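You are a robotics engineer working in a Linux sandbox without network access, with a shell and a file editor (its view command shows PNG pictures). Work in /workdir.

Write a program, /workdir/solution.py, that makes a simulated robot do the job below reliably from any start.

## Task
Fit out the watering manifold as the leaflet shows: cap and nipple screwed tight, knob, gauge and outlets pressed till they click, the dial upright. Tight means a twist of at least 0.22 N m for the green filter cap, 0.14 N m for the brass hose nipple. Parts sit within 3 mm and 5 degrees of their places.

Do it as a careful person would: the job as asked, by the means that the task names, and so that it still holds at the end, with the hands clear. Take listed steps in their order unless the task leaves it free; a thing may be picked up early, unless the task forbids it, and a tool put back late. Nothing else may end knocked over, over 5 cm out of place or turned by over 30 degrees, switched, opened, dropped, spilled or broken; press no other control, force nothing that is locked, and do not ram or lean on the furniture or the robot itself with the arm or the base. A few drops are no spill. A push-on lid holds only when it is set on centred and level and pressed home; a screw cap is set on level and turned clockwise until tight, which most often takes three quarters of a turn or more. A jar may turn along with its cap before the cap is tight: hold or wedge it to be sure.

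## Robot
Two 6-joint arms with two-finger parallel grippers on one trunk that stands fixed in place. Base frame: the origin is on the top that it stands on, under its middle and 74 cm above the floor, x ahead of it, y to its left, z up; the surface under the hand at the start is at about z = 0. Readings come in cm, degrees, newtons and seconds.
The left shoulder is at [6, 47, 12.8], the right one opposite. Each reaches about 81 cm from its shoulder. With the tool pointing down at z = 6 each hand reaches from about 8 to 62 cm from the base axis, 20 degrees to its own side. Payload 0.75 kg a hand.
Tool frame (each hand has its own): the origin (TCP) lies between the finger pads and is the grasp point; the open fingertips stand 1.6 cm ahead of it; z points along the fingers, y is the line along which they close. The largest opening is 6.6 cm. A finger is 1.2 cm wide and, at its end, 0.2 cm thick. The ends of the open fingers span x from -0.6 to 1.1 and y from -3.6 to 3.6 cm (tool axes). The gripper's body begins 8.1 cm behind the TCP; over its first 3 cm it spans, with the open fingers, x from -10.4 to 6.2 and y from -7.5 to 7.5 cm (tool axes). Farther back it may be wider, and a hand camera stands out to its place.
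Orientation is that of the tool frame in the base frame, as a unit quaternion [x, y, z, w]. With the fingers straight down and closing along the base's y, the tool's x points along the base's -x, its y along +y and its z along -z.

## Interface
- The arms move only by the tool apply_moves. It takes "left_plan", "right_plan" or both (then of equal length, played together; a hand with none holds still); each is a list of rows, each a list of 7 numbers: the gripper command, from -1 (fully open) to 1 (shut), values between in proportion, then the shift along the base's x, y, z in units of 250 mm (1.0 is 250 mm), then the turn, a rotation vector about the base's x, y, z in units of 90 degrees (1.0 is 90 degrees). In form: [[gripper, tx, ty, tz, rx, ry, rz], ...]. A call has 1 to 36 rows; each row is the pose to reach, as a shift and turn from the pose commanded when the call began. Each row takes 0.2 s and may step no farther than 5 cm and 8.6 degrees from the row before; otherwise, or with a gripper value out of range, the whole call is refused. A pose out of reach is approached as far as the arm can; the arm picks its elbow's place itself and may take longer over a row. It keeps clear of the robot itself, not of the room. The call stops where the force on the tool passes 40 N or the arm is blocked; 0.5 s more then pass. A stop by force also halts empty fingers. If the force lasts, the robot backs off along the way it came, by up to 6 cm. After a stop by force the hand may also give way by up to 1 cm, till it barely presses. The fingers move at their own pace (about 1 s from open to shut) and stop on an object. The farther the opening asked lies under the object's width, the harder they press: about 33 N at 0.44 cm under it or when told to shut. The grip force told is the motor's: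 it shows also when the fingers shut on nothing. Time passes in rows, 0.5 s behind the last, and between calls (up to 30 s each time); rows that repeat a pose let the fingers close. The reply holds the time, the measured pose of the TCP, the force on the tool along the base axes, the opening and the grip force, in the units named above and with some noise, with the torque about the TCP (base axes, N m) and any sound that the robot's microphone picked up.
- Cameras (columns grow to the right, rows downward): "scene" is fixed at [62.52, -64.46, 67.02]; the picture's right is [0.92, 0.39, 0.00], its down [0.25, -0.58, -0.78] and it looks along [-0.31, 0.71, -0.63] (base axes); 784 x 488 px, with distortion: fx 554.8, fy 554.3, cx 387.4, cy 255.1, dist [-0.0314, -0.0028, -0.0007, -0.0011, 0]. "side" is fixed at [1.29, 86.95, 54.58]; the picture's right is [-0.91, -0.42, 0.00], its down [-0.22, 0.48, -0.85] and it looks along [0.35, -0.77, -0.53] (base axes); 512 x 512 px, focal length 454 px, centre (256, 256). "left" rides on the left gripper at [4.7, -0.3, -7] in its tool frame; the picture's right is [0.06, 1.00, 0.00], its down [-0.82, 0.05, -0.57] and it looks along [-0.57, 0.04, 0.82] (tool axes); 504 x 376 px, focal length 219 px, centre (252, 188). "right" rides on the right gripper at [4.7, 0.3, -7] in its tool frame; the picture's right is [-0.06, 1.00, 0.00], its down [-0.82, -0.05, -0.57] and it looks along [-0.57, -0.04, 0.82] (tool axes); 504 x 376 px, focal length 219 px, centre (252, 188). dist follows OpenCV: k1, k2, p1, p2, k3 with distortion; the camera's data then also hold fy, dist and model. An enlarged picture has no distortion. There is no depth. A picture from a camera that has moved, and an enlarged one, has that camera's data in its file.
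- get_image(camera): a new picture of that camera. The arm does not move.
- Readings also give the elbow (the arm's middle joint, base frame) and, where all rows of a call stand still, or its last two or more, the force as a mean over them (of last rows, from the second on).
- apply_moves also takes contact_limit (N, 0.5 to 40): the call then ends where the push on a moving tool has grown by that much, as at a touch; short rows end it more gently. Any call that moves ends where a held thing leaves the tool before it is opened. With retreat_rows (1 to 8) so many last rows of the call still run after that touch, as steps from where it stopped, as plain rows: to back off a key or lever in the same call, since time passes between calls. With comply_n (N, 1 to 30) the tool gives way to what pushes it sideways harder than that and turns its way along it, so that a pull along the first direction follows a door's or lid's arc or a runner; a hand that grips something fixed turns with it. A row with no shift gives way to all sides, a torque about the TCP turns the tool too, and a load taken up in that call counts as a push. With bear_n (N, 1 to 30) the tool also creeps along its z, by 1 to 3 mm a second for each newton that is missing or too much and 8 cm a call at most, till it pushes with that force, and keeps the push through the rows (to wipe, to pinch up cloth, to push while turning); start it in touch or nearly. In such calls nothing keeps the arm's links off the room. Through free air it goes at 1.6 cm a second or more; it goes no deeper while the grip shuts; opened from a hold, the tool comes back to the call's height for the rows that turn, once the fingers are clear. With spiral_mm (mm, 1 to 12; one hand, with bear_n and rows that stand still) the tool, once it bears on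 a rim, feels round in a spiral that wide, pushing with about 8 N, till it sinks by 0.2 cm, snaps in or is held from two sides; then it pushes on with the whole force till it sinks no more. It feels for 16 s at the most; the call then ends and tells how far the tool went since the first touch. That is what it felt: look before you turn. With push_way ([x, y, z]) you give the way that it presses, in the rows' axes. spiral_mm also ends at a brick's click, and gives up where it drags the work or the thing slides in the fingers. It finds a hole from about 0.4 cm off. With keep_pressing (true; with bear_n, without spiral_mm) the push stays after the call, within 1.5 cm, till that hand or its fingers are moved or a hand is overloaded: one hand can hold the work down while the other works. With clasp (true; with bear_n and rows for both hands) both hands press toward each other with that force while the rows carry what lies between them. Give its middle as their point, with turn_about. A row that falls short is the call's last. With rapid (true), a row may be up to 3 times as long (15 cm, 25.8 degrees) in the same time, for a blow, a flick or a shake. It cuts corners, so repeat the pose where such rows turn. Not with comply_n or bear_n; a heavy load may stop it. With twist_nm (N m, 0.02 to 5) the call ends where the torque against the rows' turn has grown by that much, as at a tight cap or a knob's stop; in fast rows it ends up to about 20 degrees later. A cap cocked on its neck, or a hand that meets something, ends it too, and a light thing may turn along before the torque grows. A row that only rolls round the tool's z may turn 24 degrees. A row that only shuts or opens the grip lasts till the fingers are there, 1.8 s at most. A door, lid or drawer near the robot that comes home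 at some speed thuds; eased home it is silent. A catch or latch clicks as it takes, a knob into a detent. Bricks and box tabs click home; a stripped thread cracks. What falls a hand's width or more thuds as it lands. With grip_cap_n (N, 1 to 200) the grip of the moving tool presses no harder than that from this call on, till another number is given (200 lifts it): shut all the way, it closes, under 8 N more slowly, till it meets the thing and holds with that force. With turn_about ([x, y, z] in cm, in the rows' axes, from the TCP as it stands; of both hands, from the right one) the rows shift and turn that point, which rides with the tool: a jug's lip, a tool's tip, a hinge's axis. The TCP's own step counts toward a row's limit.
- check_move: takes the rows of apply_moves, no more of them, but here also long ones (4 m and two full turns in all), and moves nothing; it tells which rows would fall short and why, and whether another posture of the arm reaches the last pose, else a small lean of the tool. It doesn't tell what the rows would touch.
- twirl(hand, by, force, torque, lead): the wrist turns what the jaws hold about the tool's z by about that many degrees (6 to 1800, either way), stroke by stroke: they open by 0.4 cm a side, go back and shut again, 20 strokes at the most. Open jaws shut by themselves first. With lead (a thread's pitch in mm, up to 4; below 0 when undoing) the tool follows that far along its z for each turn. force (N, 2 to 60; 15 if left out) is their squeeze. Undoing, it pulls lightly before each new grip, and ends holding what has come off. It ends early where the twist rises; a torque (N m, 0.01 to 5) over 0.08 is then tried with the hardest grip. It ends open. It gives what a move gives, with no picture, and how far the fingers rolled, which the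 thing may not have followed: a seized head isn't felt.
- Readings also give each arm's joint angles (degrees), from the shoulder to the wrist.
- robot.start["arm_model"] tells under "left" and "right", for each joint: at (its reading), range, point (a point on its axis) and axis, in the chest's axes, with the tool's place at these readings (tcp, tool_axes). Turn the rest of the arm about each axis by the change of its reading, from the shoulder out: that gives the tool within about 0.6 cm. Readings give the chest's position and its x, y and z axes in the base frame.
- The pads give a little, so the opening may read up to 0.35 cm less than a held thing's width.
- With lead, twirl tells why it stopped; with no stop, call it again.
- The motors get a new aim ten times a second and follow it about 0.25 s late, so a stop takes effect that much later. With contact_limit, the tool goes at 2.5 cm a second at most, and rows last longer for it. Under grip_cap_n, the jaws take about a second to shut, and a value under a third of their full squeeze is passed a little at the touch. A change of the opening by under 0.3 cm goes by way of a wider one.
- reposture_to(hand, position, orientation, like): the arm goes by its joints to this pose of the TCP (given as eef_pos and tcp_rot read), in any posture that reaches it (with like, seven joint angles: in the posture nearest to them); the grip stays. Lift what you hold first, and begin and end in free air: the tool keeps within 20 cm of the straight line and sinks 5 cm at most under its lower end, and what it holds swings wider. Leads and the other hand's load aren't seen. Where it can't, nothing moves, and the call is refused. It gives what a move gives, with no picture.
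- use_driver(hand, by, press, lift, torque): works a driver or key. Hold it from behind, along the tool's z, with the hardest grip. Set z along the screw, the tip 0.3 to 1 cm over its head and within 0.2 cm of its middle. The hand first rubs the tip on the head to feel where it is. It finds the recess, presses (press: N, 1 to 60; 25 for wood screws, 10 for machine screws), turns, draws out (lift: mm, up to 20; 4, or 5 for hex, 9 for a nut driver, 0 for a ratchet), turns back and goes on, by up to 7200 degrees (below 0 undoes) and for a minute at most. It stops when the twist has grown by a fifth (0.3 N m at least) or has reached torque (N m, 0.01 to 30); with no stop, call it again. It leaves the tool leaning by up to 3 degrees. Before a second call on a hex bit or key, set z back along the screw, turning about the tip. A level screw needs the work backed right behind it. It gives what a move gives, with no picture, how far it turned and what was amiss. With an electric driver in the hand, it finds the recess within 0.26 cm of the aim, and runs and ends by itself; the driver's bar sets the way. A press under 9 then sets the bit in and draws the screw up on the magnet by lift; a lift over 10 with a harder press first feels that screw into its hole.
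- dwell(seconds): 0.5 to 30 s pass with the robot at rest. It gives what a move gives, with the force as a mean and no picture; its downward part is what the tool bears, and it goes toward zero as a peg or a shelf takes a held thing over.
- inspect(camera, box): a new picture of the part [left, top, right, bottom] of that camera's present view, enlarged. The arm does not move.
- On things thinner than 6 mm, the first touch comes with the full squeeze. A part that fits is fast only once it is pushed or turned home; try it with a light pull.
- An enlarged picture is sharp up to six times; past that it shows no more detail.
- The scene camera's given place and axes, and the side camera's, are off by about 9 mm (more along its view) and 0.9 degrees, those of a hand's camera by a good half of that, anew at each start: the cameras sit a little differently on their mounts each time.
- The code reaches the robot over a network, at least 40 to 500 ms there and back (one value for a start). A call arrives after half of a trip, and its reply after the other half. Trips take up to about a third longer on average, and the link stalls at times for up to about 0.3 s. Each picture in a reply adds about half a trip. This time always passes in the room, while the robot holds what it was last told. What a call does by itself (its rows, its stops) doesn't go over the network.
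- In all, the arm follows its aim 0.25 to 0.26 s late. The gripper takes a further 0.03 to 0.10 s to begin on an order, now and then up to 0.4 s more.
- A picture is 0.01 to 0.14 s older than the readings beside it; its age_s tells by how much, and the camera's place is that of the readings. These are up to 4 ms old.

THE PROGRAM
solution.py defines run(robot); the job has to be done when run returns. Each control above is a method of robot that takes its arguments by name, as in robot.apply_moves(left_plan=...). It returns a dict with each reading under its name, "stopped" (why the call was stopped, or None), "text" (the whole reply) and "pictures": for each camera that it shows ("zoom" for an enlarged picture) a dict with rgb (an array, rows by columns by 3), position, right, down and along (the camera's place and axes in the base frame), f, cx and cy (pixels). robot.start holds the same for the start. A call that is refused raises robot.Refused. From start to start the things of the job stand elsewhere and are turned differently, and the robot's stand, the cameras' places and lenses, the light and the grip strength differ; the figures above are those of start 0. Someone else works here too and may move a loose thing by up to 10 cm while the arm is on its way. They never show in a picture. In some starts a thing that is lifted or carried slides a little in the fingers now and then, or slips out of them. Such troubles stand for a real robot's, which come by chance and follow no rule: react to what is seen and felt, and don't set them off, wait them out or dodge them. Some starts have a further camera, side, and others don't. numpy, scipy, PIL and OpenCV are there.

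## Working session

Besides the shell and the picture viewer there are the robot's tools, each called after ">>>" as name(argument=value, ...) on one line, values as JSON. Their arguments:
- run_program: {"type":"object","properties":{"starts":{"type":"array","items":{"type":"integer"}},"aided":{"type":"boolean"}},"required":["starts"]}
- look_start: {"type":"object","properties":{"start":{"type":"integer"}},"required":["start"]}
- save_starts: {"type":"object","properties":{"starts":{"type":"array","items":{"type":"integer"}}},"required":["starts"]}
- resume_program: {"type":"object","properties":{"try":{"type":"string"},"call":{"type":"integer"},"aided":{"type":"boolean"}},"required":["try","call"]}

Start 0 reads:
time_s: 0.0
left_eef_pos: [30.78, 17.28, 23.94]
left_tcp_rot: [0.002, 1.0, 0.005, -0.005]
left_force: [1.0, -0.1, 0.1]
left_moment: [-0.01, -0.01, 0.0]
left_width: 6.6
left_finger_force: 0.2
left_joint angles: [50.1, 6.0, 0.0, 80.4, 0.0, 94.5, 49.9]
left_elbow: [11.84, 40.05, 41.83]
right_eef_pos: [28.15, -6.38, 27.56]
right_tcp_rot: [-0.003, 1.0, -0.008, -0.005]
right_force: [0.5, -0.7, 0.5]
right_moment: [-0.03, 0.0, -0.02]
right_width: 6.63
right_finger_force: 0.0
right_joint angles: [61.4, 25.9, 0.0, 44.0, 0.0, 111.2, 61.1]
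right_elbow: [14.87, -30.66, 37.29]
chest position: [0.0, 0.01, 12.8]
chest axes: [[1.0, 0.0004, 0.0], [-0.0004, 1.0, 0.0], [0.0, 0.0, 1.0]]
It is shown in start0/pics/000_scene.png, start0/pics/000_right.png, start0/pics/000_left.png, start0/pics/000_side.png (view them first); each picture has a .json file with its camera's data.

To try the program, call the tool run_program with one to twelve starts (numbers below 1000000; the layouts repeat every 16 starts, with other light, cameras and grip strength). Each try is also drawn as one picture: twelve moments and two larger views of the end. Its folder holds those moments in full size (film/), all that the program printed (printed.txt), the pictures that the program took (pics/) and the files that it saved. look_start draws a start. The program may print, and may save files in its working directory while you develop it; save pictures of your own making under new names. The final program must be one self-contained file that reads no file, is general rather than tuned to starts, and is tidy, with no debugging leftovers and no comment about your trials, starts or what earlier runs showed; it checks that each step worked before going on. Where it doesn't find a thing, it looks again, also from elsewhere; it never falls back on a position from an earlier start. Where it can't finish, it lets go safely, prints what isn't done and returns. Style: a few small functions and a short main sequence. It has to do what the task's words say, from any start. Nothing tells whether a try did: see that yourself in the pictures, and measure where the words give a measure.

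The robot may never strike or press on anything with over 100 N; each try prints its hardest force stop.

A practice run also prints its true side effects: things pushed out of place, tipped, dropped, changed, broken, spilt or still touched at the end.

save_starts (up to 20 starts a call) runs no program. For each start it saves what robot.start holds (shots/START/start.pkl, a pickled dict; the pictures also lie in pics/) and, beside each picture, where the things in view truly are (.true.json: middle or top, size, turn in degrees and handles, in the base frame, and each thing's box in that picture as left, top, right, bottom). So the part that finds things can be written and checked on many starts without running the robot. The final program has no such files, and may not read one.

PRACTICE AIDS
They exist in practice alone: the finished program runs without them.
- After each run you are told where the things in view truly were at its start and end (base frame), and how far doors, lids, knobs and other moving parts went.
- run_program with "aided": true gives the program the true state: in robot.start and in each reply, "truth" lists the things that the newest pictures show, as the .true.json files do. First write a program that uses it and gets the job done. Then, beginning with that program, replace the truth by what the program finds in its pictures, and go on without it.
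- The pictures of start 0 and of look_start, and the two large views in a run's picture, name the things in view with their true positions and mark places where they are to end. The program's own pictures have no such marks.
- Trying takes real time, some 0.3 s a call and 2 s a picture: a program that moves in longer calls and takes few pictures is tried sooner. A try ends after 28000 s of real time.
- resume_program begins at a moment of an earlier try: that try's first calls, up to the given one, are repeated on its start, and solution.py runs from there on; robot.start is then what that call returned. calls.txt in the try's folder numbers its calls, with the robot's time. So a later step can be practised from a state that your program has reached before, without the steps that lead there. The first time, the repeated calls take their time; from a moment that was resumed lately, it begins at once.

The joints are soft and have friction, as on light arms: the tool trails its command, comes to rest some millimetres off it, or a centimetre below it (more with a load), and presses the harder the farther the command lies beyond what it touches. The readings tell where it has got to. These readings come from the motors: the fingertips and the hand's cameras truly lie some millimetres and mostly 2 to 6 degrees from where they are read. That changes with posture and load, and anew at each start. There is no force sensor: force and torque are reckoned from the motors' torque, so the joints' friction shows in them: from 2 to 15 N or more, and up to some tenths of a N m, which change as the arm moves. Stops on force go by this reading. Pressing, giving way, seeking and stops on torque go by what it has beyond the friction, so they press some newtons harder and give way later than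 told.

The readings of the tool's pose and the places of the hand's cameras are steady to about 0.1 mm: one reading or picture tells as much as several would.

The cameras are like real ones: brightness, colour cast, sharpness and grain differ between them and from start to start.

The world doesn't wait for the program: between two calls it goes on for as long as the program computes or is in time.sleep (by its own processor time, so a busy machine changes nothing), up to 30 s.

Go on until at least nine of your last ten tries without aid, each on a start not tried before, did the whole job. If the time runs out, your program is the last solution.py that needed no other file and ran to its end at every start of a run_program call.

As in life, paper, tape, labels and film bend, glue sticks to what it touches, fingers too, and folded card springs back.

```bash
cd /workdir; ls -laR . | head -60; nproc; free -g; python3 -c "import cv2, numpy, scipy; print(cv2.__version__, numpy.__version__, scipy.__version__)"; python3 --version
```

```text
.:
total 16
drwxr-xr-x  4 agent agent 4096 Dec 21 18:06 .
drwxr-xr-x 22 root  root  4096 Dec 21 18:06 ..
drwxr-xr-x  2 agent agent 4096 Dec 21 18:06 pics
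drwxr-xr-x  3 agent agent 4096 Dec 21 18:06 start0

./pics:
total 8
drwxr-xr-x 2 agent agent 4096 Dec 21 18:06 .
drwxr-xr-x 4 agent agent 4096 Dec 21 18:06 ..

./start0:
total 12
drwxr-xr-x 3 agent agent 4096 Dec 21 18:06 .
drwxr-xr-x 4 agent agent 4096 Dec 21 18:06 ..
drwxr-xr-x 2 agent agent 4096 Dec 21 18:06 pics

./start0/pics:
total 1400
drwxr-xr-x 2 agent agent   4096 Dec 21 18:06 .
drwxr-xr-x 3 agent agent   4096 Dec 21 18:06 ..
-rw-r--r-- 1 agent agent    190 Jan  1  1970 000_left.json
-rw-r--r-- 1 agent agent 263609 Jan  1  1970 000_left.png
-rw-r--r-- 1 agent agent    197 Jan  1  1970 000_right.json
-rw-r--r-- 1 agent agent 235172 Jan  1  1970 000_right.png
-rw-r--r-- 1 agent agent    274 Jan  1  1970 000_scene.json
-rw-r--r-- 1 agent agent 540173 Jan  1  1970 000_scene.png
-rw-r--r-- 1 agent agent    193 Jan  1  1970 000_side.json
-rw-r--r-- 1 agent agent 364382 Jan  1  1970 000_side.png
2
               total        used        free      shared  buff/cache   available
Mem:               3           0           3           0           0           3
Swap:              0           0           0
4.12.0 2.3.5 1.16.1
Python 3.13.15
```

View /workdir/start0/pics/000_scene.png

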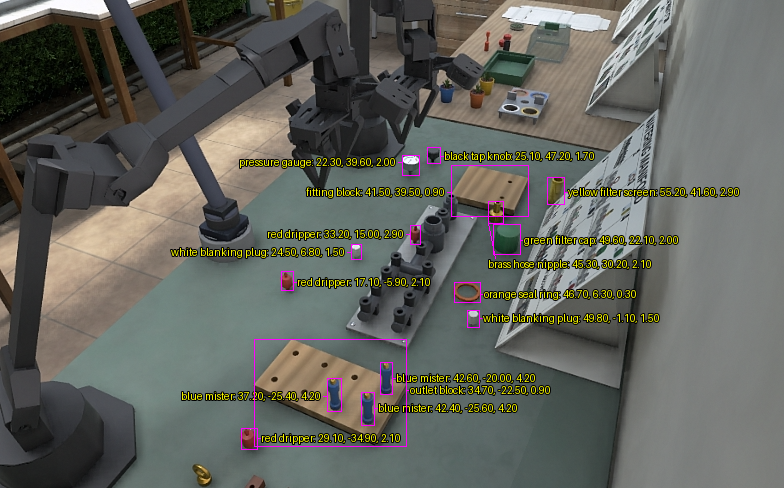

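View /workdir/start0/pics/000_right.png

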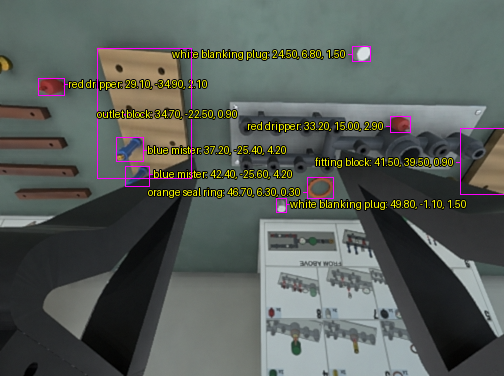

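View /workdir/start0/pics/000_left.png

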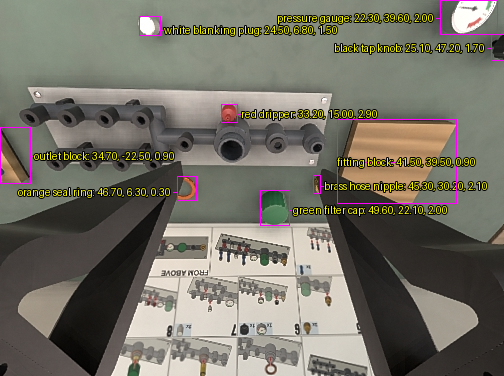

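View /workdir/start0/pics/000_side.png

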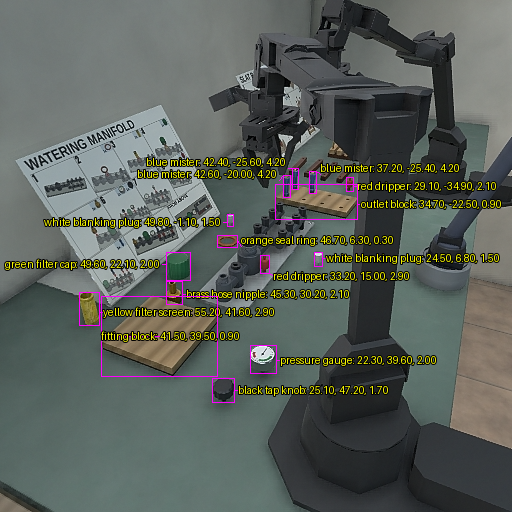

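>>> save_starts(starts=[0,1,2,3,4,5,6,7,8,9,10,11,12,13,14,15])

```text
shots/0: start.pkl, pics/000_scene.true.json, pics/000_right.true.json, pics/000_left.true.json, pics/000_side.true.json
shots/1: start.pkl, pics/000_scene.true.json, pics/000_right.true.json, pics/000_left.true.json, pics/000_side.true.json
shots/2: start.pkl, pics/000_scene.true.json, pics/000_right.true.json, pics/000_left.true.json, pics/000_side.true.json
shots/3: start.pkl, pics/000_scene.true.json, pics/000_right.true.json, pics/000_left.true.json, pics/000_side.true.json
shots/4: start.pkl, pics/000_scene.true.json, pics/000_right.true.json, pics/000_left.true.json, pics/000_side.true.json
shots/5: start.pkl, pics/000_scene.true.json, pics/000_right.true.json, pics/000_left.true.json, pics/000_side.true.json
shots/6: start.pkl, pics/000_scene.true.json, pics/000_right.true.json, pics/000_left.true.json, pics/000_side.true.json
shots/7: start.pkl, pics/000_scene.true.json, pics/000_right.true.json, pics/000_left.true.json, pics/000_side.true.json
shots/8: start.pkl, pics/000_scene.true.json, pics/000_right.true.json, pics/000_left.true.json, pics/000_side.true.json
shots/9: start.pkl, pics/000_scene.true.json, pics/000_right.true.json, pics/000_left.true.json, pics/000_side.true.json
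shots/10: start.pkl, pics/000_scene.true.json, pics/000_right.true.json, pics/000_left.true.json, pics/000_side.true.json
shots/11: start.pkl, pics/000_scene.true.json, pics/000_right.true.json, pics/000_left.true.json, pics/000_side.true.json
shots/12: start.pkl, pics/000_scene.true.json, pics/000_right.true.json, pics/000_left.true.json, pics/000_side.true.json
shots/13: start.pkl, pics/000_scene.true.json, pics/000_right.true.json, pics/000_left.true.json, pics/000_side.true.json
shots/14: start.pkl, pics/000_scene.true.json, pics/000_right.true.json, pics/000_left.true.json, pics/000_side.true.json
shots/15: start.pkl, pics/000_scene.true.json, pics/000_right.true.json, pics/000_left.true.json, pics/000_side.true.json
```

```bash
cd /workdir; cat start0/pics/*.json; echo; ls -R shots | head -40
```

```text
{"position": [26.2, 16.83, 30.89], "right": [-0.058, 0.9982, 0.01], "down": [0.8221, 0.042, 0.5678], "along": [0.5664, 0.0411, -0.8231], "f": 219.4, "cx": 252.0, "cy": 188.0, "age_s": 0.044}{"position": [23.49, -6.08, 34.53], "right": [0.0537, 0.9984, -0.0184], "down": [0.8224, -0.0338, 0.5679], "along": [0.5664, -0.0457, -0.8229], "f": 219.4, "cx": 252.0, "cy": 188.0, "age_s": 0.052}{"position": [62.52, -64.46, 67.02], "right": [0.919, 0.3943, 0.0], "down": [0.2486, -0.5795, -0.7761], "along": [-0.306, 0.7132, -0.6306], "f": 554.8, "cx": 387.4, "cy": 255.1, "fy": 554.3, "dist": [-0.0314, -0.0028, -0.0007, -0.0011, 0], "model": "radial", "age_s": 0.108}{"position": [1.29, 86.95, 54.58], "right": [-0.9089, -0.417, 0.0], "down": [-0.2204, 0.4804, -0.8489], "along": [0.354, -0.7716, -0.5285], "f": 454.0, "cx": 256.0, "cy": 256.0, "age_s": 0.075}
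shots:
0
1
10
11
12
13
14
15
2
3
4
5
6
7
8
9

shots/0:
pics
start.pkl

shots/0/pics:
000_left.json
000_left.png
000_left.true.json
000_right.json
000_right.png
000_right.true.json
000_scene.json
000_scene.png
000_scene.true.json
000_side.json
000_side.png
000_side.true.json

shots/1:
pics
start.pkl
```

```bash
cd /workdir; cat shots/0/pics/000_scene.true.json; echo; python3 -c "
import pickle,pprint
d=pickle.load(open('shots/0/start.pkl','rb'))
for k,v in d.items():
    if k=='pictures':
        for c,p in v.items(): print(c,{a:(b if a!='rgb' else b.shape) for a,b in p.items()})
    else: print(k); pprint.pprint(v,width=200)
"
```

```text
{"time_s": 0.0, "things": [{"name": "yellow filter screen", "centre": [55.2, 41.6, 2.9], "size": [2.4, 2.4, 5.8], "yaw": 117.0, "tilt": 0, "foot_top_z": [0.0, 5.8], "box": [547, 177, 564, 204]}, {"name": "orange seal ring", "centre": [46.7, 6.3, 0.3], "size": [4.6, 4.6, 0.5], "yaw": -47.0, "tilt": 0, "foot_top_z": [0.0, 0.5], "box": [454, 282, 480, 302]}, {"name": "green filter cap", "centre": [49.6, 22.1, 2.0], "size": [4.7, 4.7, 4.0], "yaw": -143.0, "tilt": 0, "foot_top_z": [0.0, 4.0], "box": [493, 224, 520, 254]}, {"name": "brass hose nipple", "centre": [45.3, 30.2, 2.1], "size": [2.9, 2.9, 4.2], "yaw": -180.0, "tilt": 0, "foot_top_z": [0.0, 4.2], "box": [488, 201, 503, 223]}, {"name": "black tap knob", "centre": [25.1, 47.2, 1.7], "size": [3.0, 3.0, 3.3], "yaw": -12.0, "tilt": 0, "foot_top_z": [0.0, 3.3], "box": [427, 147, 440, 163]}, {"name": "pressure gauge", "centre": [22.3, 39.6, 2.0], "size": [4.0, 4.0, 3.9], "yaw": 48.0, "tilt": 0, "foot_top_z": [0.0, 3.9], "box": [402, 155, 419, 175]}, {"name": "white blanking plug", "centre": [24.5, 6.8, 1.5], "size": [1.6, 1.6, 3.0], "yaw": 36.0, "tilt": 0, "foot_top_z": [0.0, 3.0], "box":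 [351, 244, 361, 259]}, {"name": "white blanking plug", "centre": [49.8, -1.1, 1.5], "size": [1.6, 1.6, 3.0], "yaw": -78.0, "tilt": 0, "foot_top_z": [0.0, 3.0], "box": [467, 310, 479, 327]}, {"name": "red dripper", "centre": [33.2, 15.0, 2.9], "size": [1.9, 1.9, 4.1], "yaw": -123.0, "tilt": 0, "foot_top_z": [0.8, 4.9], "box": [410, 225, 420, 244]}, {"name": "red dripper", "centre": [29.1, -34.9, 2.1], "size": [1.9, 1.9, 4.1], "yaw": -47.0, "tilt": 0, "foot_top_z": [0.0, 4.1], "box": [241, 428, 257, 449]}, {"name": "red dripper", "centre": [17.1, -5.9, 2.1], "size": [1.9, 1.9, 4.1], "yaw": -129.0, "tilt": 0, "foot_top_z": [0.0, 4.1], "box": [281, 271, 293, 290]}, {"name": "blue mister", "centre": [37.2, -25.4, 4.2], "size": [1.6, 1.6, 7.1], "yaw": -92.0, "tilt": 0, "foot_top_z": [0.6, 7.7], "box": [327, 378, 341, 411]}, {"name": "blue mister", "centre": [42.6, -20.0, 4.2], "size": [1.6, 1.6, 7.1], "yaw": -92.0, "tilt": 0, "foot_top_z": [0.6, 7.7], "box": [380, 362, 392, 394]}, {"name": "blue mister", "centre": [42.4, -25.6, 4.2], "size": [1.6, 1.6, 7.1], "yaw": -92.0, "tilt": 0, "foot_top_z": [0.6, 7.7], "box": [361, 392, 374, 425]}, {"name": "outlet block", "centre": [34.7, -22.5, 0.9], "size": [10.0, 20.0, 1.8], "yaw": -92.0, "tilt": 0, "foot_top_z": [0.0, 1.8], "box": [254, 339, 406, 446]}, {"name": "fitting block", "centre": [41.5, 39.5, 0.9], "size": [14.0, 14.0, 1.8], "yaw": -90.0, "tilt": 0, "foot_top_z": [0.0, 1.8], "box": [451, 165, 528, 216]}]}
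stopped
None
text
('time_s: 0.0\n'
 'left_eef_pos: [30.78, 17.28, 23.94]\n'
 'left_tcp_rot: [0.002, 1.0, 0.005, -0.005]\n'
 'left_force: [1.0, -0.1, 0.1]\n'
 'left_moment: [-0.01, -0.01, 0.0]\n'
 'left_width: 6.6\n'
 'left_finger_force: 0.2\n'
 'left_joint angles: [50.1, 6.0, 0.0, 80.4, 0.0, 94.5, 49.9]\n'
 'left_elbow: [11.84, 40.05, 41.83]\n'
 'right_eef_pos: [28.15, -6.38, 27.56]\n'
 'right_tcp_rot: [-0.003, 1.0, -0.008, -0.005]\n'
 'right_force: [0.5, -0.7, 0.5]\n'
 'right_moment: [-0.03, 0.0, -0.02]\n'
 'right_width: 6.63\n'
 'right_finger_force: 0.0\n'
 'right_joint angles: [61.4, 25.9, 0.0, 44.0, 0.0, 111.2, 61.1]\n'
 'right_elbow: [14.87, -30.66, 37.29]\n'
 'chest position: [0.0, 0.01, 12.8]\n'
 'chest axes: [[1.0, 0.0004, 0.0], [-0.0004, 1.0, 0.0], [0.0, 0.0, 1.0]]')
time_s
0.0
left_eef_pos
[30.78, 17.28, 23.94]
left_tcp_rot
[0.002, 1.0, 0.005, -0.005]
left_force
[1.0, -0.1, 0.1]
left_moment
[-0.01, -0.01, 0.0]
left_width
6.6
left_finger_force
0.2
left_joint angles
[50.1, 6.0, 0.0, 80.4, 0.0, 94.5, 49.9]
left_elbow
[11.84, 40.05, 41.83]
right_eef_pos
[28.15, -6.38, 27.56]
right_tcp_rot
[-0.003, 1.0, -0.008, -0.005]
right_force
[0.5, -0.7, 0.5]
right_moment
[-0.03, 0.0, -0.02]
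right_width
6.63
right_finger_force
0.0
right_joint angles
[61.4, 25.9, 0.0, 44.0, 0.0, 111.2, 61.1]
right_elbow
[14.87, -30.66, 37.29]
chest position
[0.0, 0.01, 12.8]
chest axes
[[1.0, 0.0004, 0.0], [-0.0004, 1.0, 0.0], [0.0, 0.0, 1.0]]
scene {'position': array([ 62.52, -64.46,  67.02]), 'right': array([0.919 , 0.3943, 0.    ]), 'down': array([ 0.2486, -0.5795, -0.7761]), 'along': array([-0.306 ,  0.7132, -0.6306]), 'f': 554.8, 'cx': 387.4, 'cy': 255.1, 'fy': 554.3, 'dist': array([-0.0314, -0.0028, -0.0007, -0.0011,  0.    ]), 'model': 'radial', 'age_s': 0.108, 'rgb': (488, 784, 3)}
right {'position': array([23.49, -6.08, 34.53]), 'right': array([ 0.0537,  0.9984, -0.0184]), 'down': array([ 0.8224, -0.0338,  0.5679]), 'along': array([ 0.5664, -0.0457, -0.8229]), 'f': 219.4, 'cx': 252.0, 'cy': 188.0, 'age_s': 0.052, 'rgb': (376, 504, 3)}
left {'position': array([26.2 , 16.83, 30.89]), 'right': array([-0.058 ,  0.9982,  0.01  ]), 'down': array([0.8221, 0.042 , 0.5678]), 'along': array([ 0.5664,  0.0411, -0.8231]), 'f': 219.4, 'cx': 252.0, 'cy': 188.0, 'age_s': 0.044, 'rgb': (376, 504, 3)}
side {'position': array([ 1.29, 86.95, 54.58]), 'right': array([-0.9089, -0.417 ,  0.    ]), 'down': array([-0.2204,  0.4804, -0.8489]), 'along': array([ 0.354 , -0.7716, -0.5285]), 'f': 454.0, 'cx': 256.0, 'cy': 256.0, 'age_s': 0.075, 'rgb': (512, 512, 3)}
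arm_model
{'left': {'at': [50.14, 5.98, 0.0, 80.41, 0.04, 94.46, 49.9],
          'axis': [[0.0, 0.0, -1.0], [0.7676, 0.6409, 0.0], [0.0, 0.0, 0.0], [0.7676, 0.6409, 0.0], [-0.6397, 0.7661, -0.0629], [0.7676, 0.6409, -0.0007], [0.0101, -0.011, 0.9999]],
          'point': [[6.0, 47.0, -4.8], [6.0, 47.0, 0.0], [6.0, 47.0, 0.0], [11.8, 40.05, 29.22], [24.59, 24.73, 30.48], [30.99, 17.07, 31.11], [30.89, 17.19, 20.63]],
          'range': [[-175.0, 175.0], [-104.0, 70.0], [0.0, 0.0], [2.0, 178.0], [-175.0, 175.0], [-105.0, 126.0], [-175.0, 175.0]],
          'slides': [False, False, False, False, False, False, False],
          'tcp': [30.8, 17.29, 11.14],
          'tool_axes': [[-1.0, 0.0034, 0.0093], [0.0035, 0.9999, 0.011], [-0.0093, 0.011, -0.9999]]},
 'right': {'at': [61.4, 25.9, 0.0, 43.96, 0.04, 111.23, 61.1],
           'axis': [[0.0, 0.0, 1.0], [-0.878, 0.4787, 0.0], [0.0, 0.0, 0.0], [-0.878, 0.4787, 0.0], [0.4495, 0.8243, 0.3443], [-0.8781, 0.4786, 0.0006], [-0.0096, -0.0164, -0.9998]],
           'point': [[6.0, -47.0, -4.8], [6.0, -47.0, 0.0], [6.0, -47.0, 0.0], [14.84, -30.79, 24.39], [23.83, -14.31, 31.28], [28.32, -6.06, 34.72], [28.22, -6.24, 24.25]],
           'range': [[-175.0, 175.0], [-104.0, 70.0], [0.0, 0.0], [2.0, 178.0], [-175.0, 175.0], [-105.0, 126.0], [-175.0, 175.0]],
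           'slides': [False, False, False, False, False, False, False],
           'tcp': [28.14, -6.39, 14.75],
           'tool_axes': [[-1.0, -0.0046, 0.0089], [-0.0048, 0.9999, -0.0164], [-0.0088, -0.0164, -0.9998]]}}
```

```bash
cd /workdir; mkdir -p tmp; python3 -c "
import cv2,numpy as np
for g in range(4):
    ims=[cv2.imread(f'shots/{i}/pics/000_scene.png') for i in range(g*4,g*4+4)]
    print([i.shape for i in ims])
    cv2.imwrite(f'tmp/scenes{g}.png',np.vstack([np.hstack(ims[:2]),np.hstack(ims[2:])]))
"
```

```text
[(488, 784, 3), (488, 784, 3), (488, 784, 3), (488, 784, 3)]
[(488, 784, 3), (488, 784, 3), (488, 784, 3), (488, 784, 3)]
[(488, 784, 3), (488, 784, 3), (488, 784, 3), (488, 784, 3)]
[(488, 784, 3), (488, 784, 3), (488, 784, 3), (488, 784, 3)]
```

View /workdir/tmp/scenes0.png

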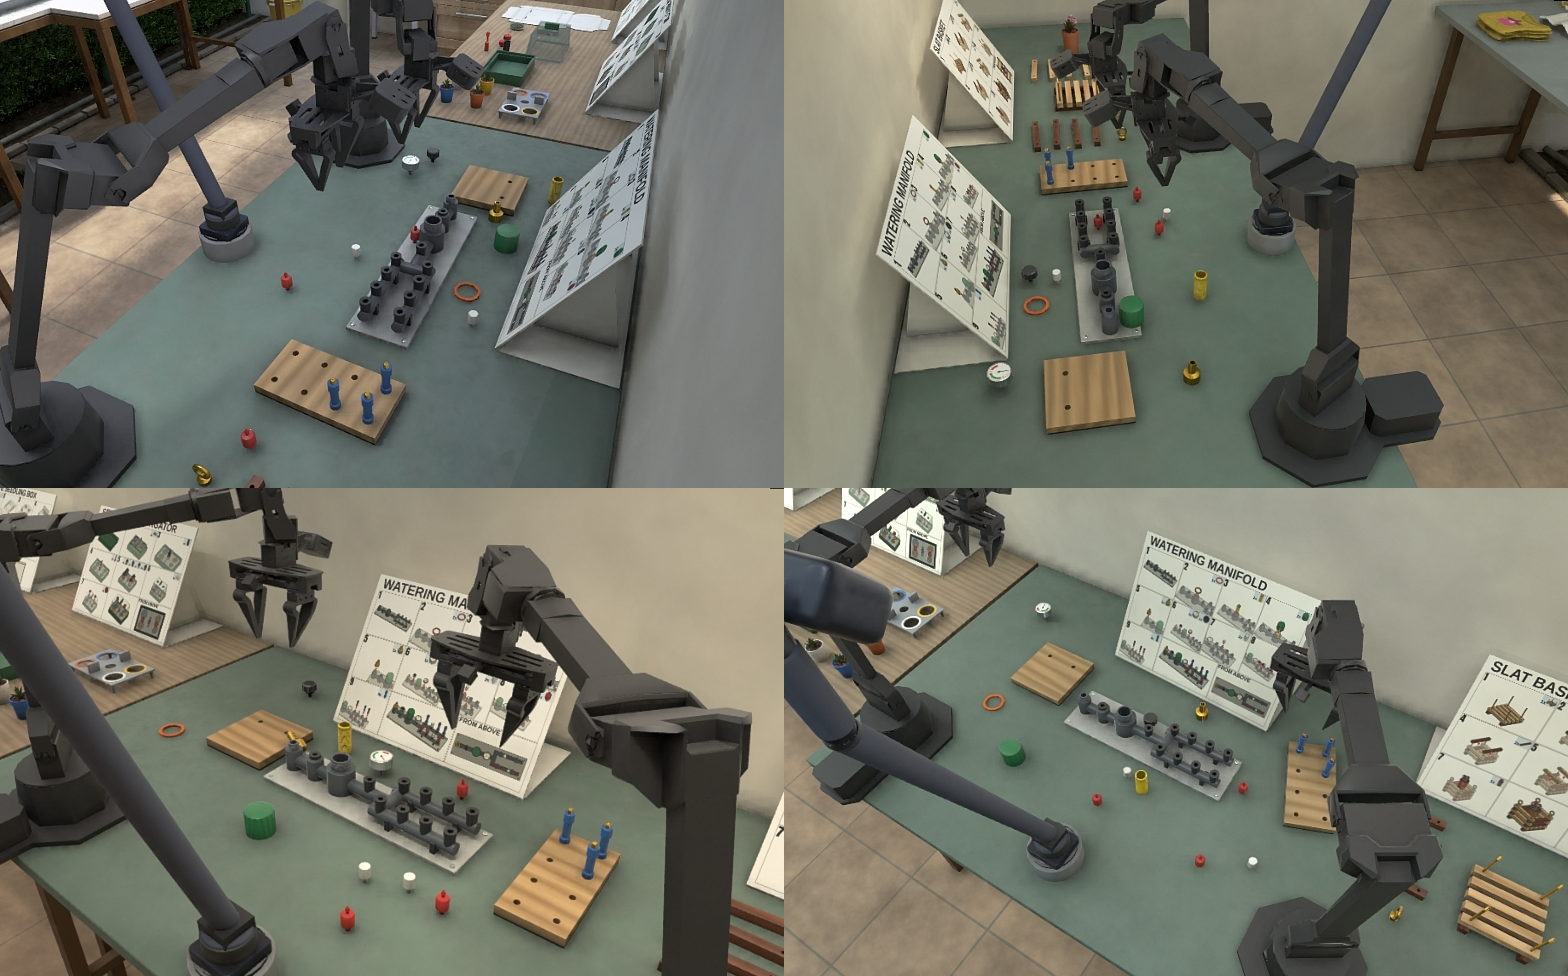

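View /workdir/tmp/scenes1.png

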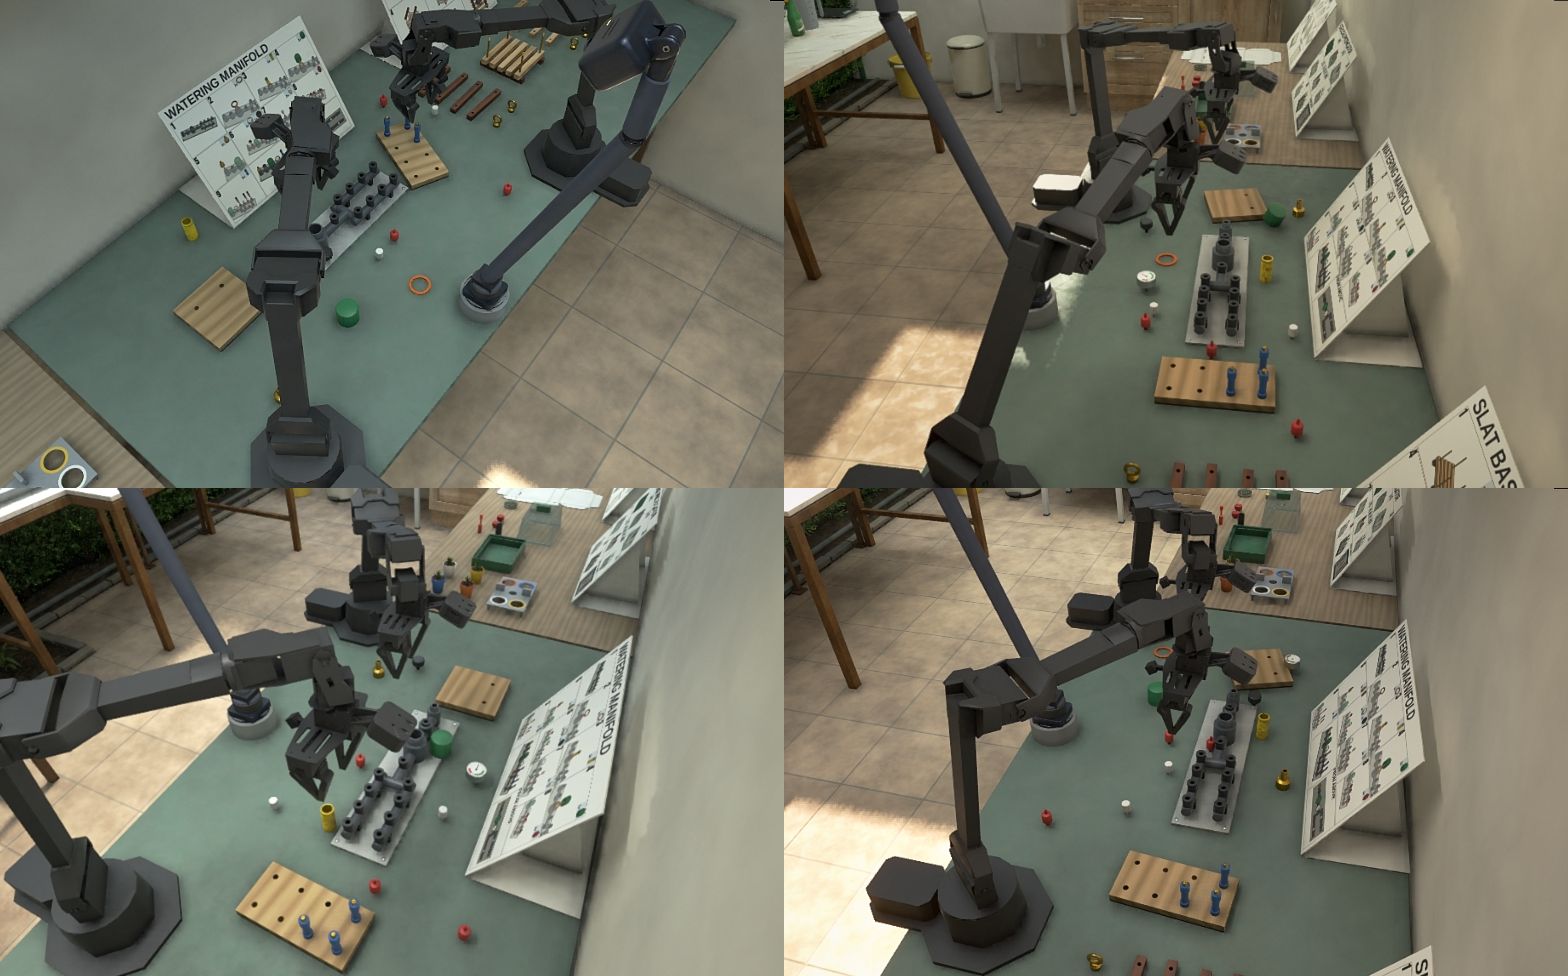

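```bash
cd /workdir; python3 -c "
import json,glob,pickle
for i in range(16):
    T={}
    for f in glob.glob(f'shots/{i}/pics/*.true.json'):
        for t in json.load(open(f))['things']:
            T[(t['name'],tuple(t['centre']))]=t
    d=pickle.load(open(f'shots/{i}/start.pkl','rb'))
    print(i,list(d['pictures']),d['left_eef_pos'],d['right_eef_pos'],d['pictures']['scene']['position'], d['chest position'])
    print('   ','; '.join(f\"{k[0].split()[-1]} {k[1][0]:.0f},{k[1][1]:.0f},{t['foot_top_z'][0]}\"+(f' T{t[\"tilt\"]}' if t['tilt'] else '') for k,t in sorted(T.items())))
"
```

```text
0 ['scene', 'right', 'left', 'side'] [30.78, 17.28, 23.94] [28.15, -6.38, 27.56] [ 62.52 -64.46  67.02] [0.0, 0.01, 12.8]
    knob 25,47,0.0; mister 37,-25,0.6; mister 42,-26,0.6; mister 43,-20,0.6; nipple 45,30,0.0; block 42,40,0.0; cap 50,22,0.0; ring 47,6,0.0; block 35,-22,0.0; gauge 22,40,0.0; dripper 17,-6,0.0; dripper 29,-35,0.0; dripper 33,15,0.8; plug 24,7,0.0; plug 50,-1,0.0; screen 55,42,0.0
1 ['scene', 'right', 'left', 'side'] [26.08, 12.43, 29.09] [31.06, -16.7, 23.92] [ 39.71 103.    88.06] [0.01, -0.02, 12.8]
    knob 51,5,0.0; mister 40,-32,0.6; mister 46,-26,0.6; mister 46,-32,0.6; nipple 24,34,0.0; nut 26,-46,0.0; cap 32,19,0.8; ring 50,12,0.0; block 38,-29,0.0; gauge 56,31,0.0; dripper 23,-5,0.0; dripper 26,-18,0.0; dripper 36,-8,0.8; plug 21,-10,0.0; plug 45,6,0.0; screen 18,15,0.0
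2 ['scene', 'right', 'left', 'side'] [33.64, 24.77, 26.94] [33.51, -10.95, 23.82] [-30.28 -44.73  63.12] [-0.02, -0.01, 12.82]
    knob 59,44,0.0; mister 41,-26,0.6; mister 46,-20,0.6; mister 46,-26,0.6; nipple 41,30,-0.5 T61; block 39,38,0.0; cap 21,18,0.0; ring 31,54,0.0; block 38,-23,0.0; gauge 45,14,0.0; dripper 14,-5,0.0; dripper 24,-13,0.0; dripper 48,-1,0.0; plug 22,-1,0.0; plug 25,-7,0.0; screen 47,24,0.0
3 ['scene', 'right', 'left', 'side'] [39.67, 46.95, 25.55] [34.62, -29.94, 26.16] [-25.24 -36.91  93.46] [-0.01, -0.0, 12.8]
    knob 35,1,0.8; mister 42,-37,0.6; mister 45,-30,0.6; mister 47,-35,0.6; nipple 44,-7,0.0; block 36,30,0.0; cap 13,22,0.0; ring 22,36,0.0; block 39,-35,0.0; gauge 51,44,0.0; dripper 12,-24,0.0; dripper 13,0,0.0; dripper 30,-24,0.0; plug 17,-32,0.0; plug 22,-2,0.0; screen 21,-6,0.0
4 ['scene', 'right', 'left', 'side'] [32.56, 13.43, 23.88] [30.2, -18.18, 23.94] [-29.3   67.59 117.51] [0.01, -0.01, 12.81]
    knob 32,12,0.8; mister 38,-28,0.6; mister 43,-30,0.6; mister 45,-25,0.6; nipple 18,41,0.0; block 42,34,0.0; cap 20,20,0.0; ring 13,4,0.0; block 37,-24,0.0; gauge 50,4,0.0; dripper 12,-28,0.0; dripper 24,-2,0.0; dripper 54,-34,0.0; plug 24,4,0.0; plug 41,-40,0.0; screen 61,25,0.0
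5 ['scene', 'right', 'left', 'side'] [33.74, 30.27, 28.11] [28.71, -3.32, 26.17] [ 40.35 -98.88  80.77] [0.02, -0.02, 12.8]
    knob 18,34,0.0; mister 40,-19,0.6; mister 45,-19,0.6; mister 45,-13,0.6; nipple 54,47,0.0; block 38,48,0.0; cap 48,41,-0.4 T26; ring 24,22,0.0; block 38,-16,0.0; gauge 21,10,0.0; dripper 23,-2,0.0; dripper 36,-9,0.0; dripper 51,-26,0.0; plug 24,2,0.0; plug 51,-1,0.0; screen 46,17,0.0
6 ['scene', 'right', 'left', 'side'] [34.55, 6.98, 23.76] [34.97, -22.66, 23.95] [ 62.39 -59.07  76.26] [0.0, 0.01, 12.78]
    knob 26,33,0.0; mister 36,-37,0.6; mister 42,-37,0.6; mister 42,-31,0.6; nipple 18,27,0.0; cap 41,9,0.8; leaflet 64,4,0.0; ring 22,12,0.0; block 34,-34,0.0; gauge 50,4,0.0; dripper 28,-2,0.0; dripper 42,-25,0.0; dripper 58,-27,0.0; plug 18,-18,0.0; plug 47,-7,0.0; screen 29,-17,0.0
7 ['scene', 'right', 'left', 'side'] [28.1, 6.34, 26.51] [31.39, -16.1, 23.94] [ 50.97 -99.59  92.13] [-0.01, -0.03, 12.8]
    knob 41,19,0.0; mister 38,-38,0.6; mister 43,-39,0.6; mister 43,-33,0.6; nipple 50,-5,0.0; block 40,33,0.0; cap 19,16,0.0; ring 16,35,0.0; block 35,-35,0.0; gauge 48,35,0.0; dripper 8,-26,0.0; dripper 25,2,0.0; dripper 34,1,0.8; plug 22,-20,0.0; plug 27,-7,0.0; screen 44,9,0.0
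8 ['scene', 'right', 'left', 'side'] [35.0, 4.16, 23.7] [36.94, -29.96, 23.96] [-23.4   76.91 125.05] [0.0, 0.01, 12.81]
    knob 47,16,0.0; mister 33,-36,0.6; mister 37,-30,0.6; mister 38,-35,0.6; nipple 32,-2,0.8; cap 36,40,0.0; leaflet 62,-3,0.0; ring 41,46,0.0; block 30,-34,0.0; gauge 46,-4,0.0; dripper 42,-19,0.8; dripper 47,-23,0.0; dripper 59,-35,0.0; plug 14,-11,0.0; plug 38,-23,0.0; screen 15,28,0.0
9 ['scene', 'right', 'left', 'side'] [31.87, 15.15, 23.93] [27.59, -8.4, 28.72] [-50.41  80.86  95.39] [0.0, 0.0, 12.8]
    knob 19,16,0.0; mister 36,-27,0.6; mister 41,-21,0.6; mister 41,-27,0.6; nipple 17,10,0.0; block 36,34,0.0; cap 43,16,0.0; leaflet 59,4,0.0; ring 21,41,0.0; gauge 55,30,0.0; dripper 43,2,0.0; dripper 45,-33,0.0; dripper 48,-28,0.0; plug 8,-12,0.0; plug 14,-13,0.0; screen 25,24,0.0
10 ['scene', 'right', 'left', 'side'] [34.71, 6.49, 23.79] [30.43, -17.92, 23.96] [-28.81  65.07  69.76] [0.0, -0.01, 12.81]
    knob 16,15,0.0; mister 37,-36,0.6; mister 41,-30,0.6; mister 42,-35,0.6; nipple 59,31,-0.8 T107; cap 21,4,0.0; leaflet 58,-5,0.0; ring 31,26,0.0; block 34,-33,0.0; gauge 35,12,0.8; dripper 31,-18,0.8; dripper 32,-50,0.0; dripper 52,-35,0.0; plug 11,-29,0.0; plug 20,-19,0.0; screen 7,34,0.0
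11 ['scene', 'right', 'left', 'side'] [32.66, 13.36, 27.55] [31.27, -16.32, 23.92] [42.6  74.03 69.27] [0.01, -0.0, 12.81]
    knob 46,2,0.0; mister 43,-42,0.6; mister 48,-43,0.6; mister 49,-37,0.6; nipple 40,17,1.8; block 34,21,0.0; cap 27,35,0.0; leaflet 59,-7,0.0; ring 17,-4,0.0; gauge 22,18,0.0; dripper 14,-27,0.0; dripper 44,-4,0.0; dripper 44,-23,-0.2 T90; plug 6,-25,0.0; plug 19,-16,0.0; screen 47,32,0.0
12 ['scene', 'right', 'left', 'side'] [31.7, 15.49, 26.22] [31.65, -15.57, 23.9] [31.04 85.37 70.91] [0.01, 0.01, 12.79]
    knob 23,34,0.0; mister 35,-32,0.6; mister 40,-33,0.6; mister 42,-28,0.6; nipple 49,34,0.0; block 36,34,0.0; cap 16,20,0.0; ring 32,50,0.0; block 33,-29,0.0; gauge 43,3,0.0; dripper 25,-7,0.0; dripper 41,-15,0.0; dripper 42,-8,0.0; plug 10,-32,0.0; plug 45,-12,0.0; screen 20,26,0.0
13 ['scene', 'right', 'left', 'side'] [32.85, 12.71, 23.88] [33.04, -12.34, 23.87] [ -46.69 -104.63  125.15] [0.02, 0.01, 12.82]
    knob 46,26,0.0; mister 42,-23,0.6; mister 47,-17,0.6; mister 48,-22,0.6; nipple 29,12,0.0; cap 46,14,-0.9 T90; leaflet 62,10,0.0; ring 22,0,0.0; block 40,-20,0.0; gauge 19,38,0.0; dripper 17,7,0.0; dripper 22,-9,0.0; dripper 32,-2,0.8; plug 35,-36,0.0; plug 48,-32,0.0; screen 22,16,0.0
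14 ['scene', 'right', 'left', 'side'] [32.29, 14.26, 26.45] [31.91, -15.06, 26.75] [-27.08  63.78 119.6 ] [0.0, -0.0, 12.81]
    knob 50,33,0.0; mister 42,-33,0.6; mister 47,-35,0.6; mister 50,-30,0.6; nipple 20,23,0.0; cap 22,13,0.0; leaflet 58,7,0.0; ring 18,3,0.0; block 41,-29,0.0; gauge 44,17,0.0; dripper 10,-1,0.0; dripper 24,-23,0.0; dripper 43,-15,0.0; plug 19,-25,0.0; plug 20,-9,0.0; screen 12,35,0.0
15 ['scene', 'right', 'left', 'side'] [34.0, 24.3, 26.79] [34.56, -7.19, 23.78] [-18.25 -47.47 113.47] [-0.01, -0.02, 12.81]
    knob 32,56,0.0; mister 44,-20,0.6; mister 49,-20,0.6; mister 49,-14,0.6; nipple 20,39,0.0; block 42,44,0.0; cap 50,29,0.0; ring 60,43,0.0; block 41,-17,0.0; gauge 47,14,0.0; dripper 23,-2,0.0; dripper 24,9,0.0; dripper 42,-3,0.8; plug 12,-16,0.0; plug 27,-16,0.0; screen 25,15,0.0
```

View /workdir/tmp/scenes2.png

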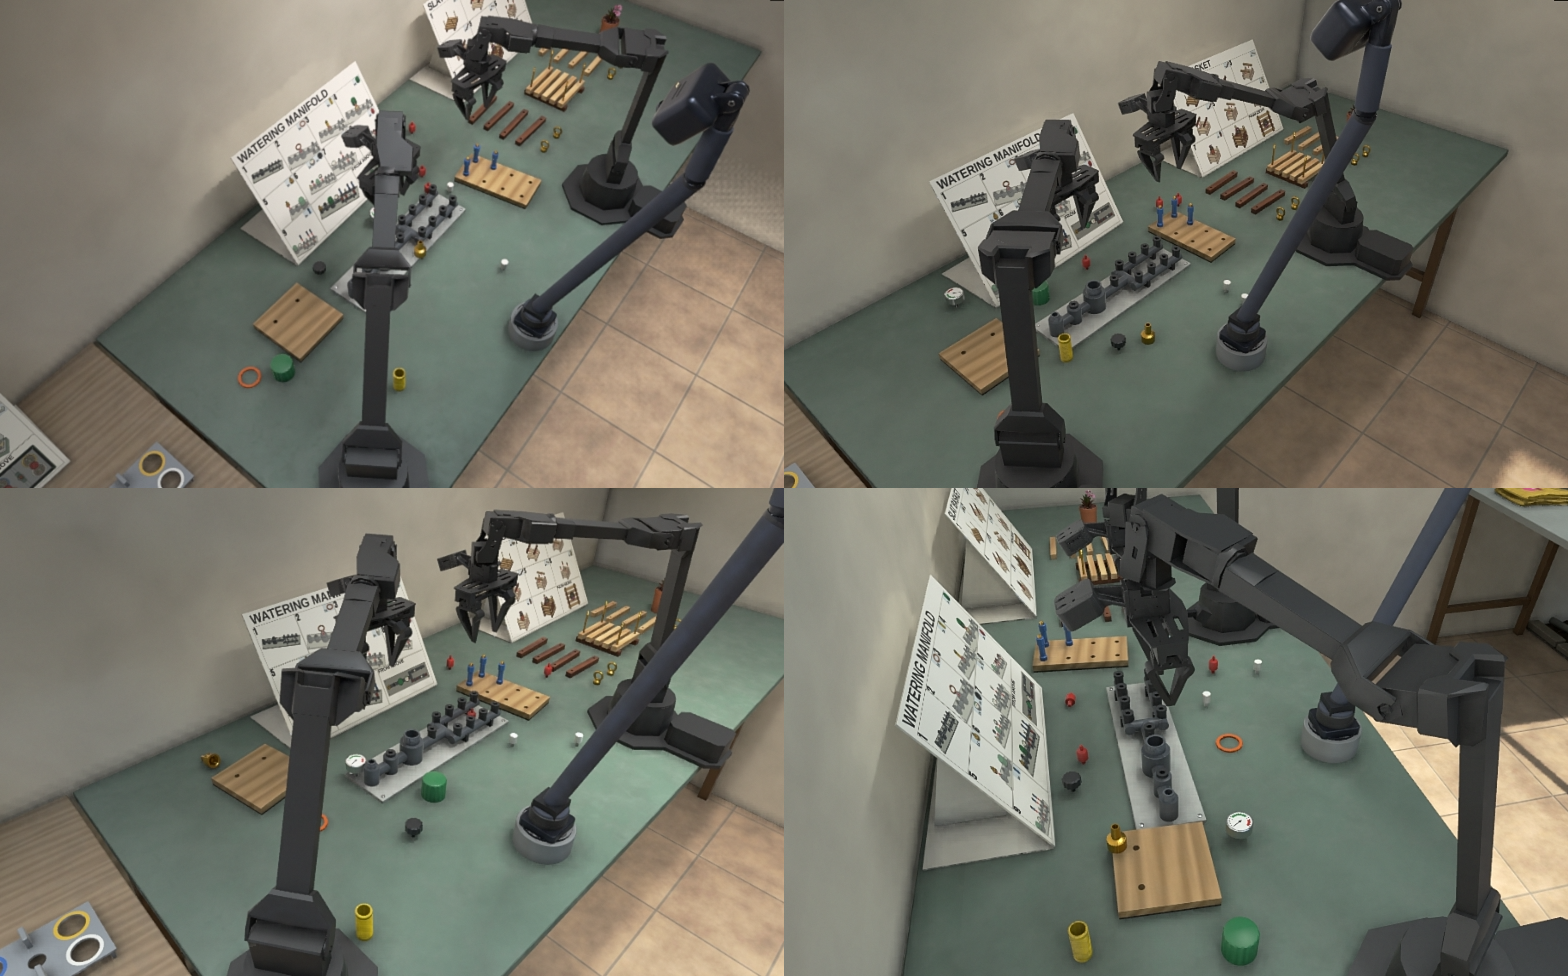

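View /workdir/tmp/scenes3.png

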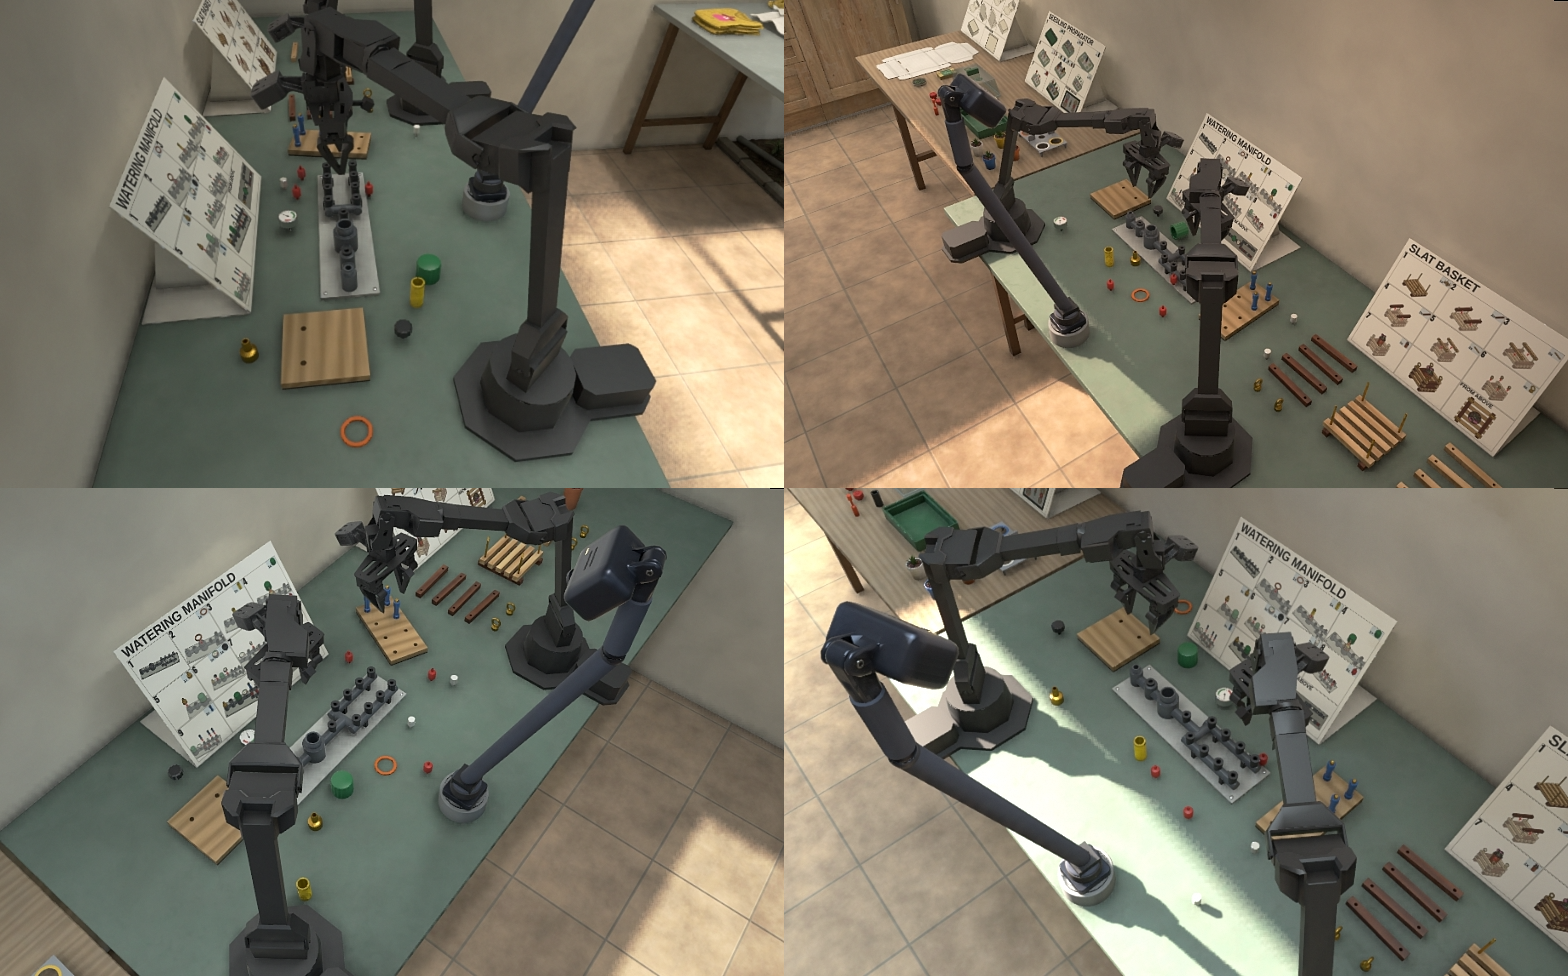

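```bash
cd /workdir; cat > solution.py <<'EOF'
import numpy as np, cv2, pickle
def run(robot):
    print(dir(robot))
    s=robot.start
    print(s.get('truth'))
    r=robot.inspect(camera='side', box=[10,100,230,320])
    print(r['text'])
    print({k:(v if k!='rgb' else v.shape) for k,v in r['pictures']['zoom'].items()})
    r=robot.inspect(camera='left', box=[130,220,390,376])
    print({k:(v if k!='rgb' else v.shape) for k,v in r['pictures']['zoom'].items()})
    r=robot.inspect(camera='left', box=[20,60,340,180])
    print({k:(v if k!='rgb' else v.shape) for k,v in r['pictures']['zoom'].items()})
    # tilt left hand to see leaflet
    rows=[[-1,-0.0*i,-0.04*i,0.02*i,0,-0.05*i,0] for i in range(1,9)]
    r=robot.apply_moves(left_plan=rows)
    print(r['text']); print(r.keys(), r['pictures'].keys())
    r=robot.inspect(camera='left', box=[100,50,400,300])
    print(r['text'])
    r=robot.inspect(camera='left', box=[0,0,504,376])
    print({k:(v if k!='rgb' else v.shape) for k,v in r['pictures']['zoom'].items()})
    r=robot.get_image(camera='left')
    print(r['text'])
EOF
```

```text
(no output)
```

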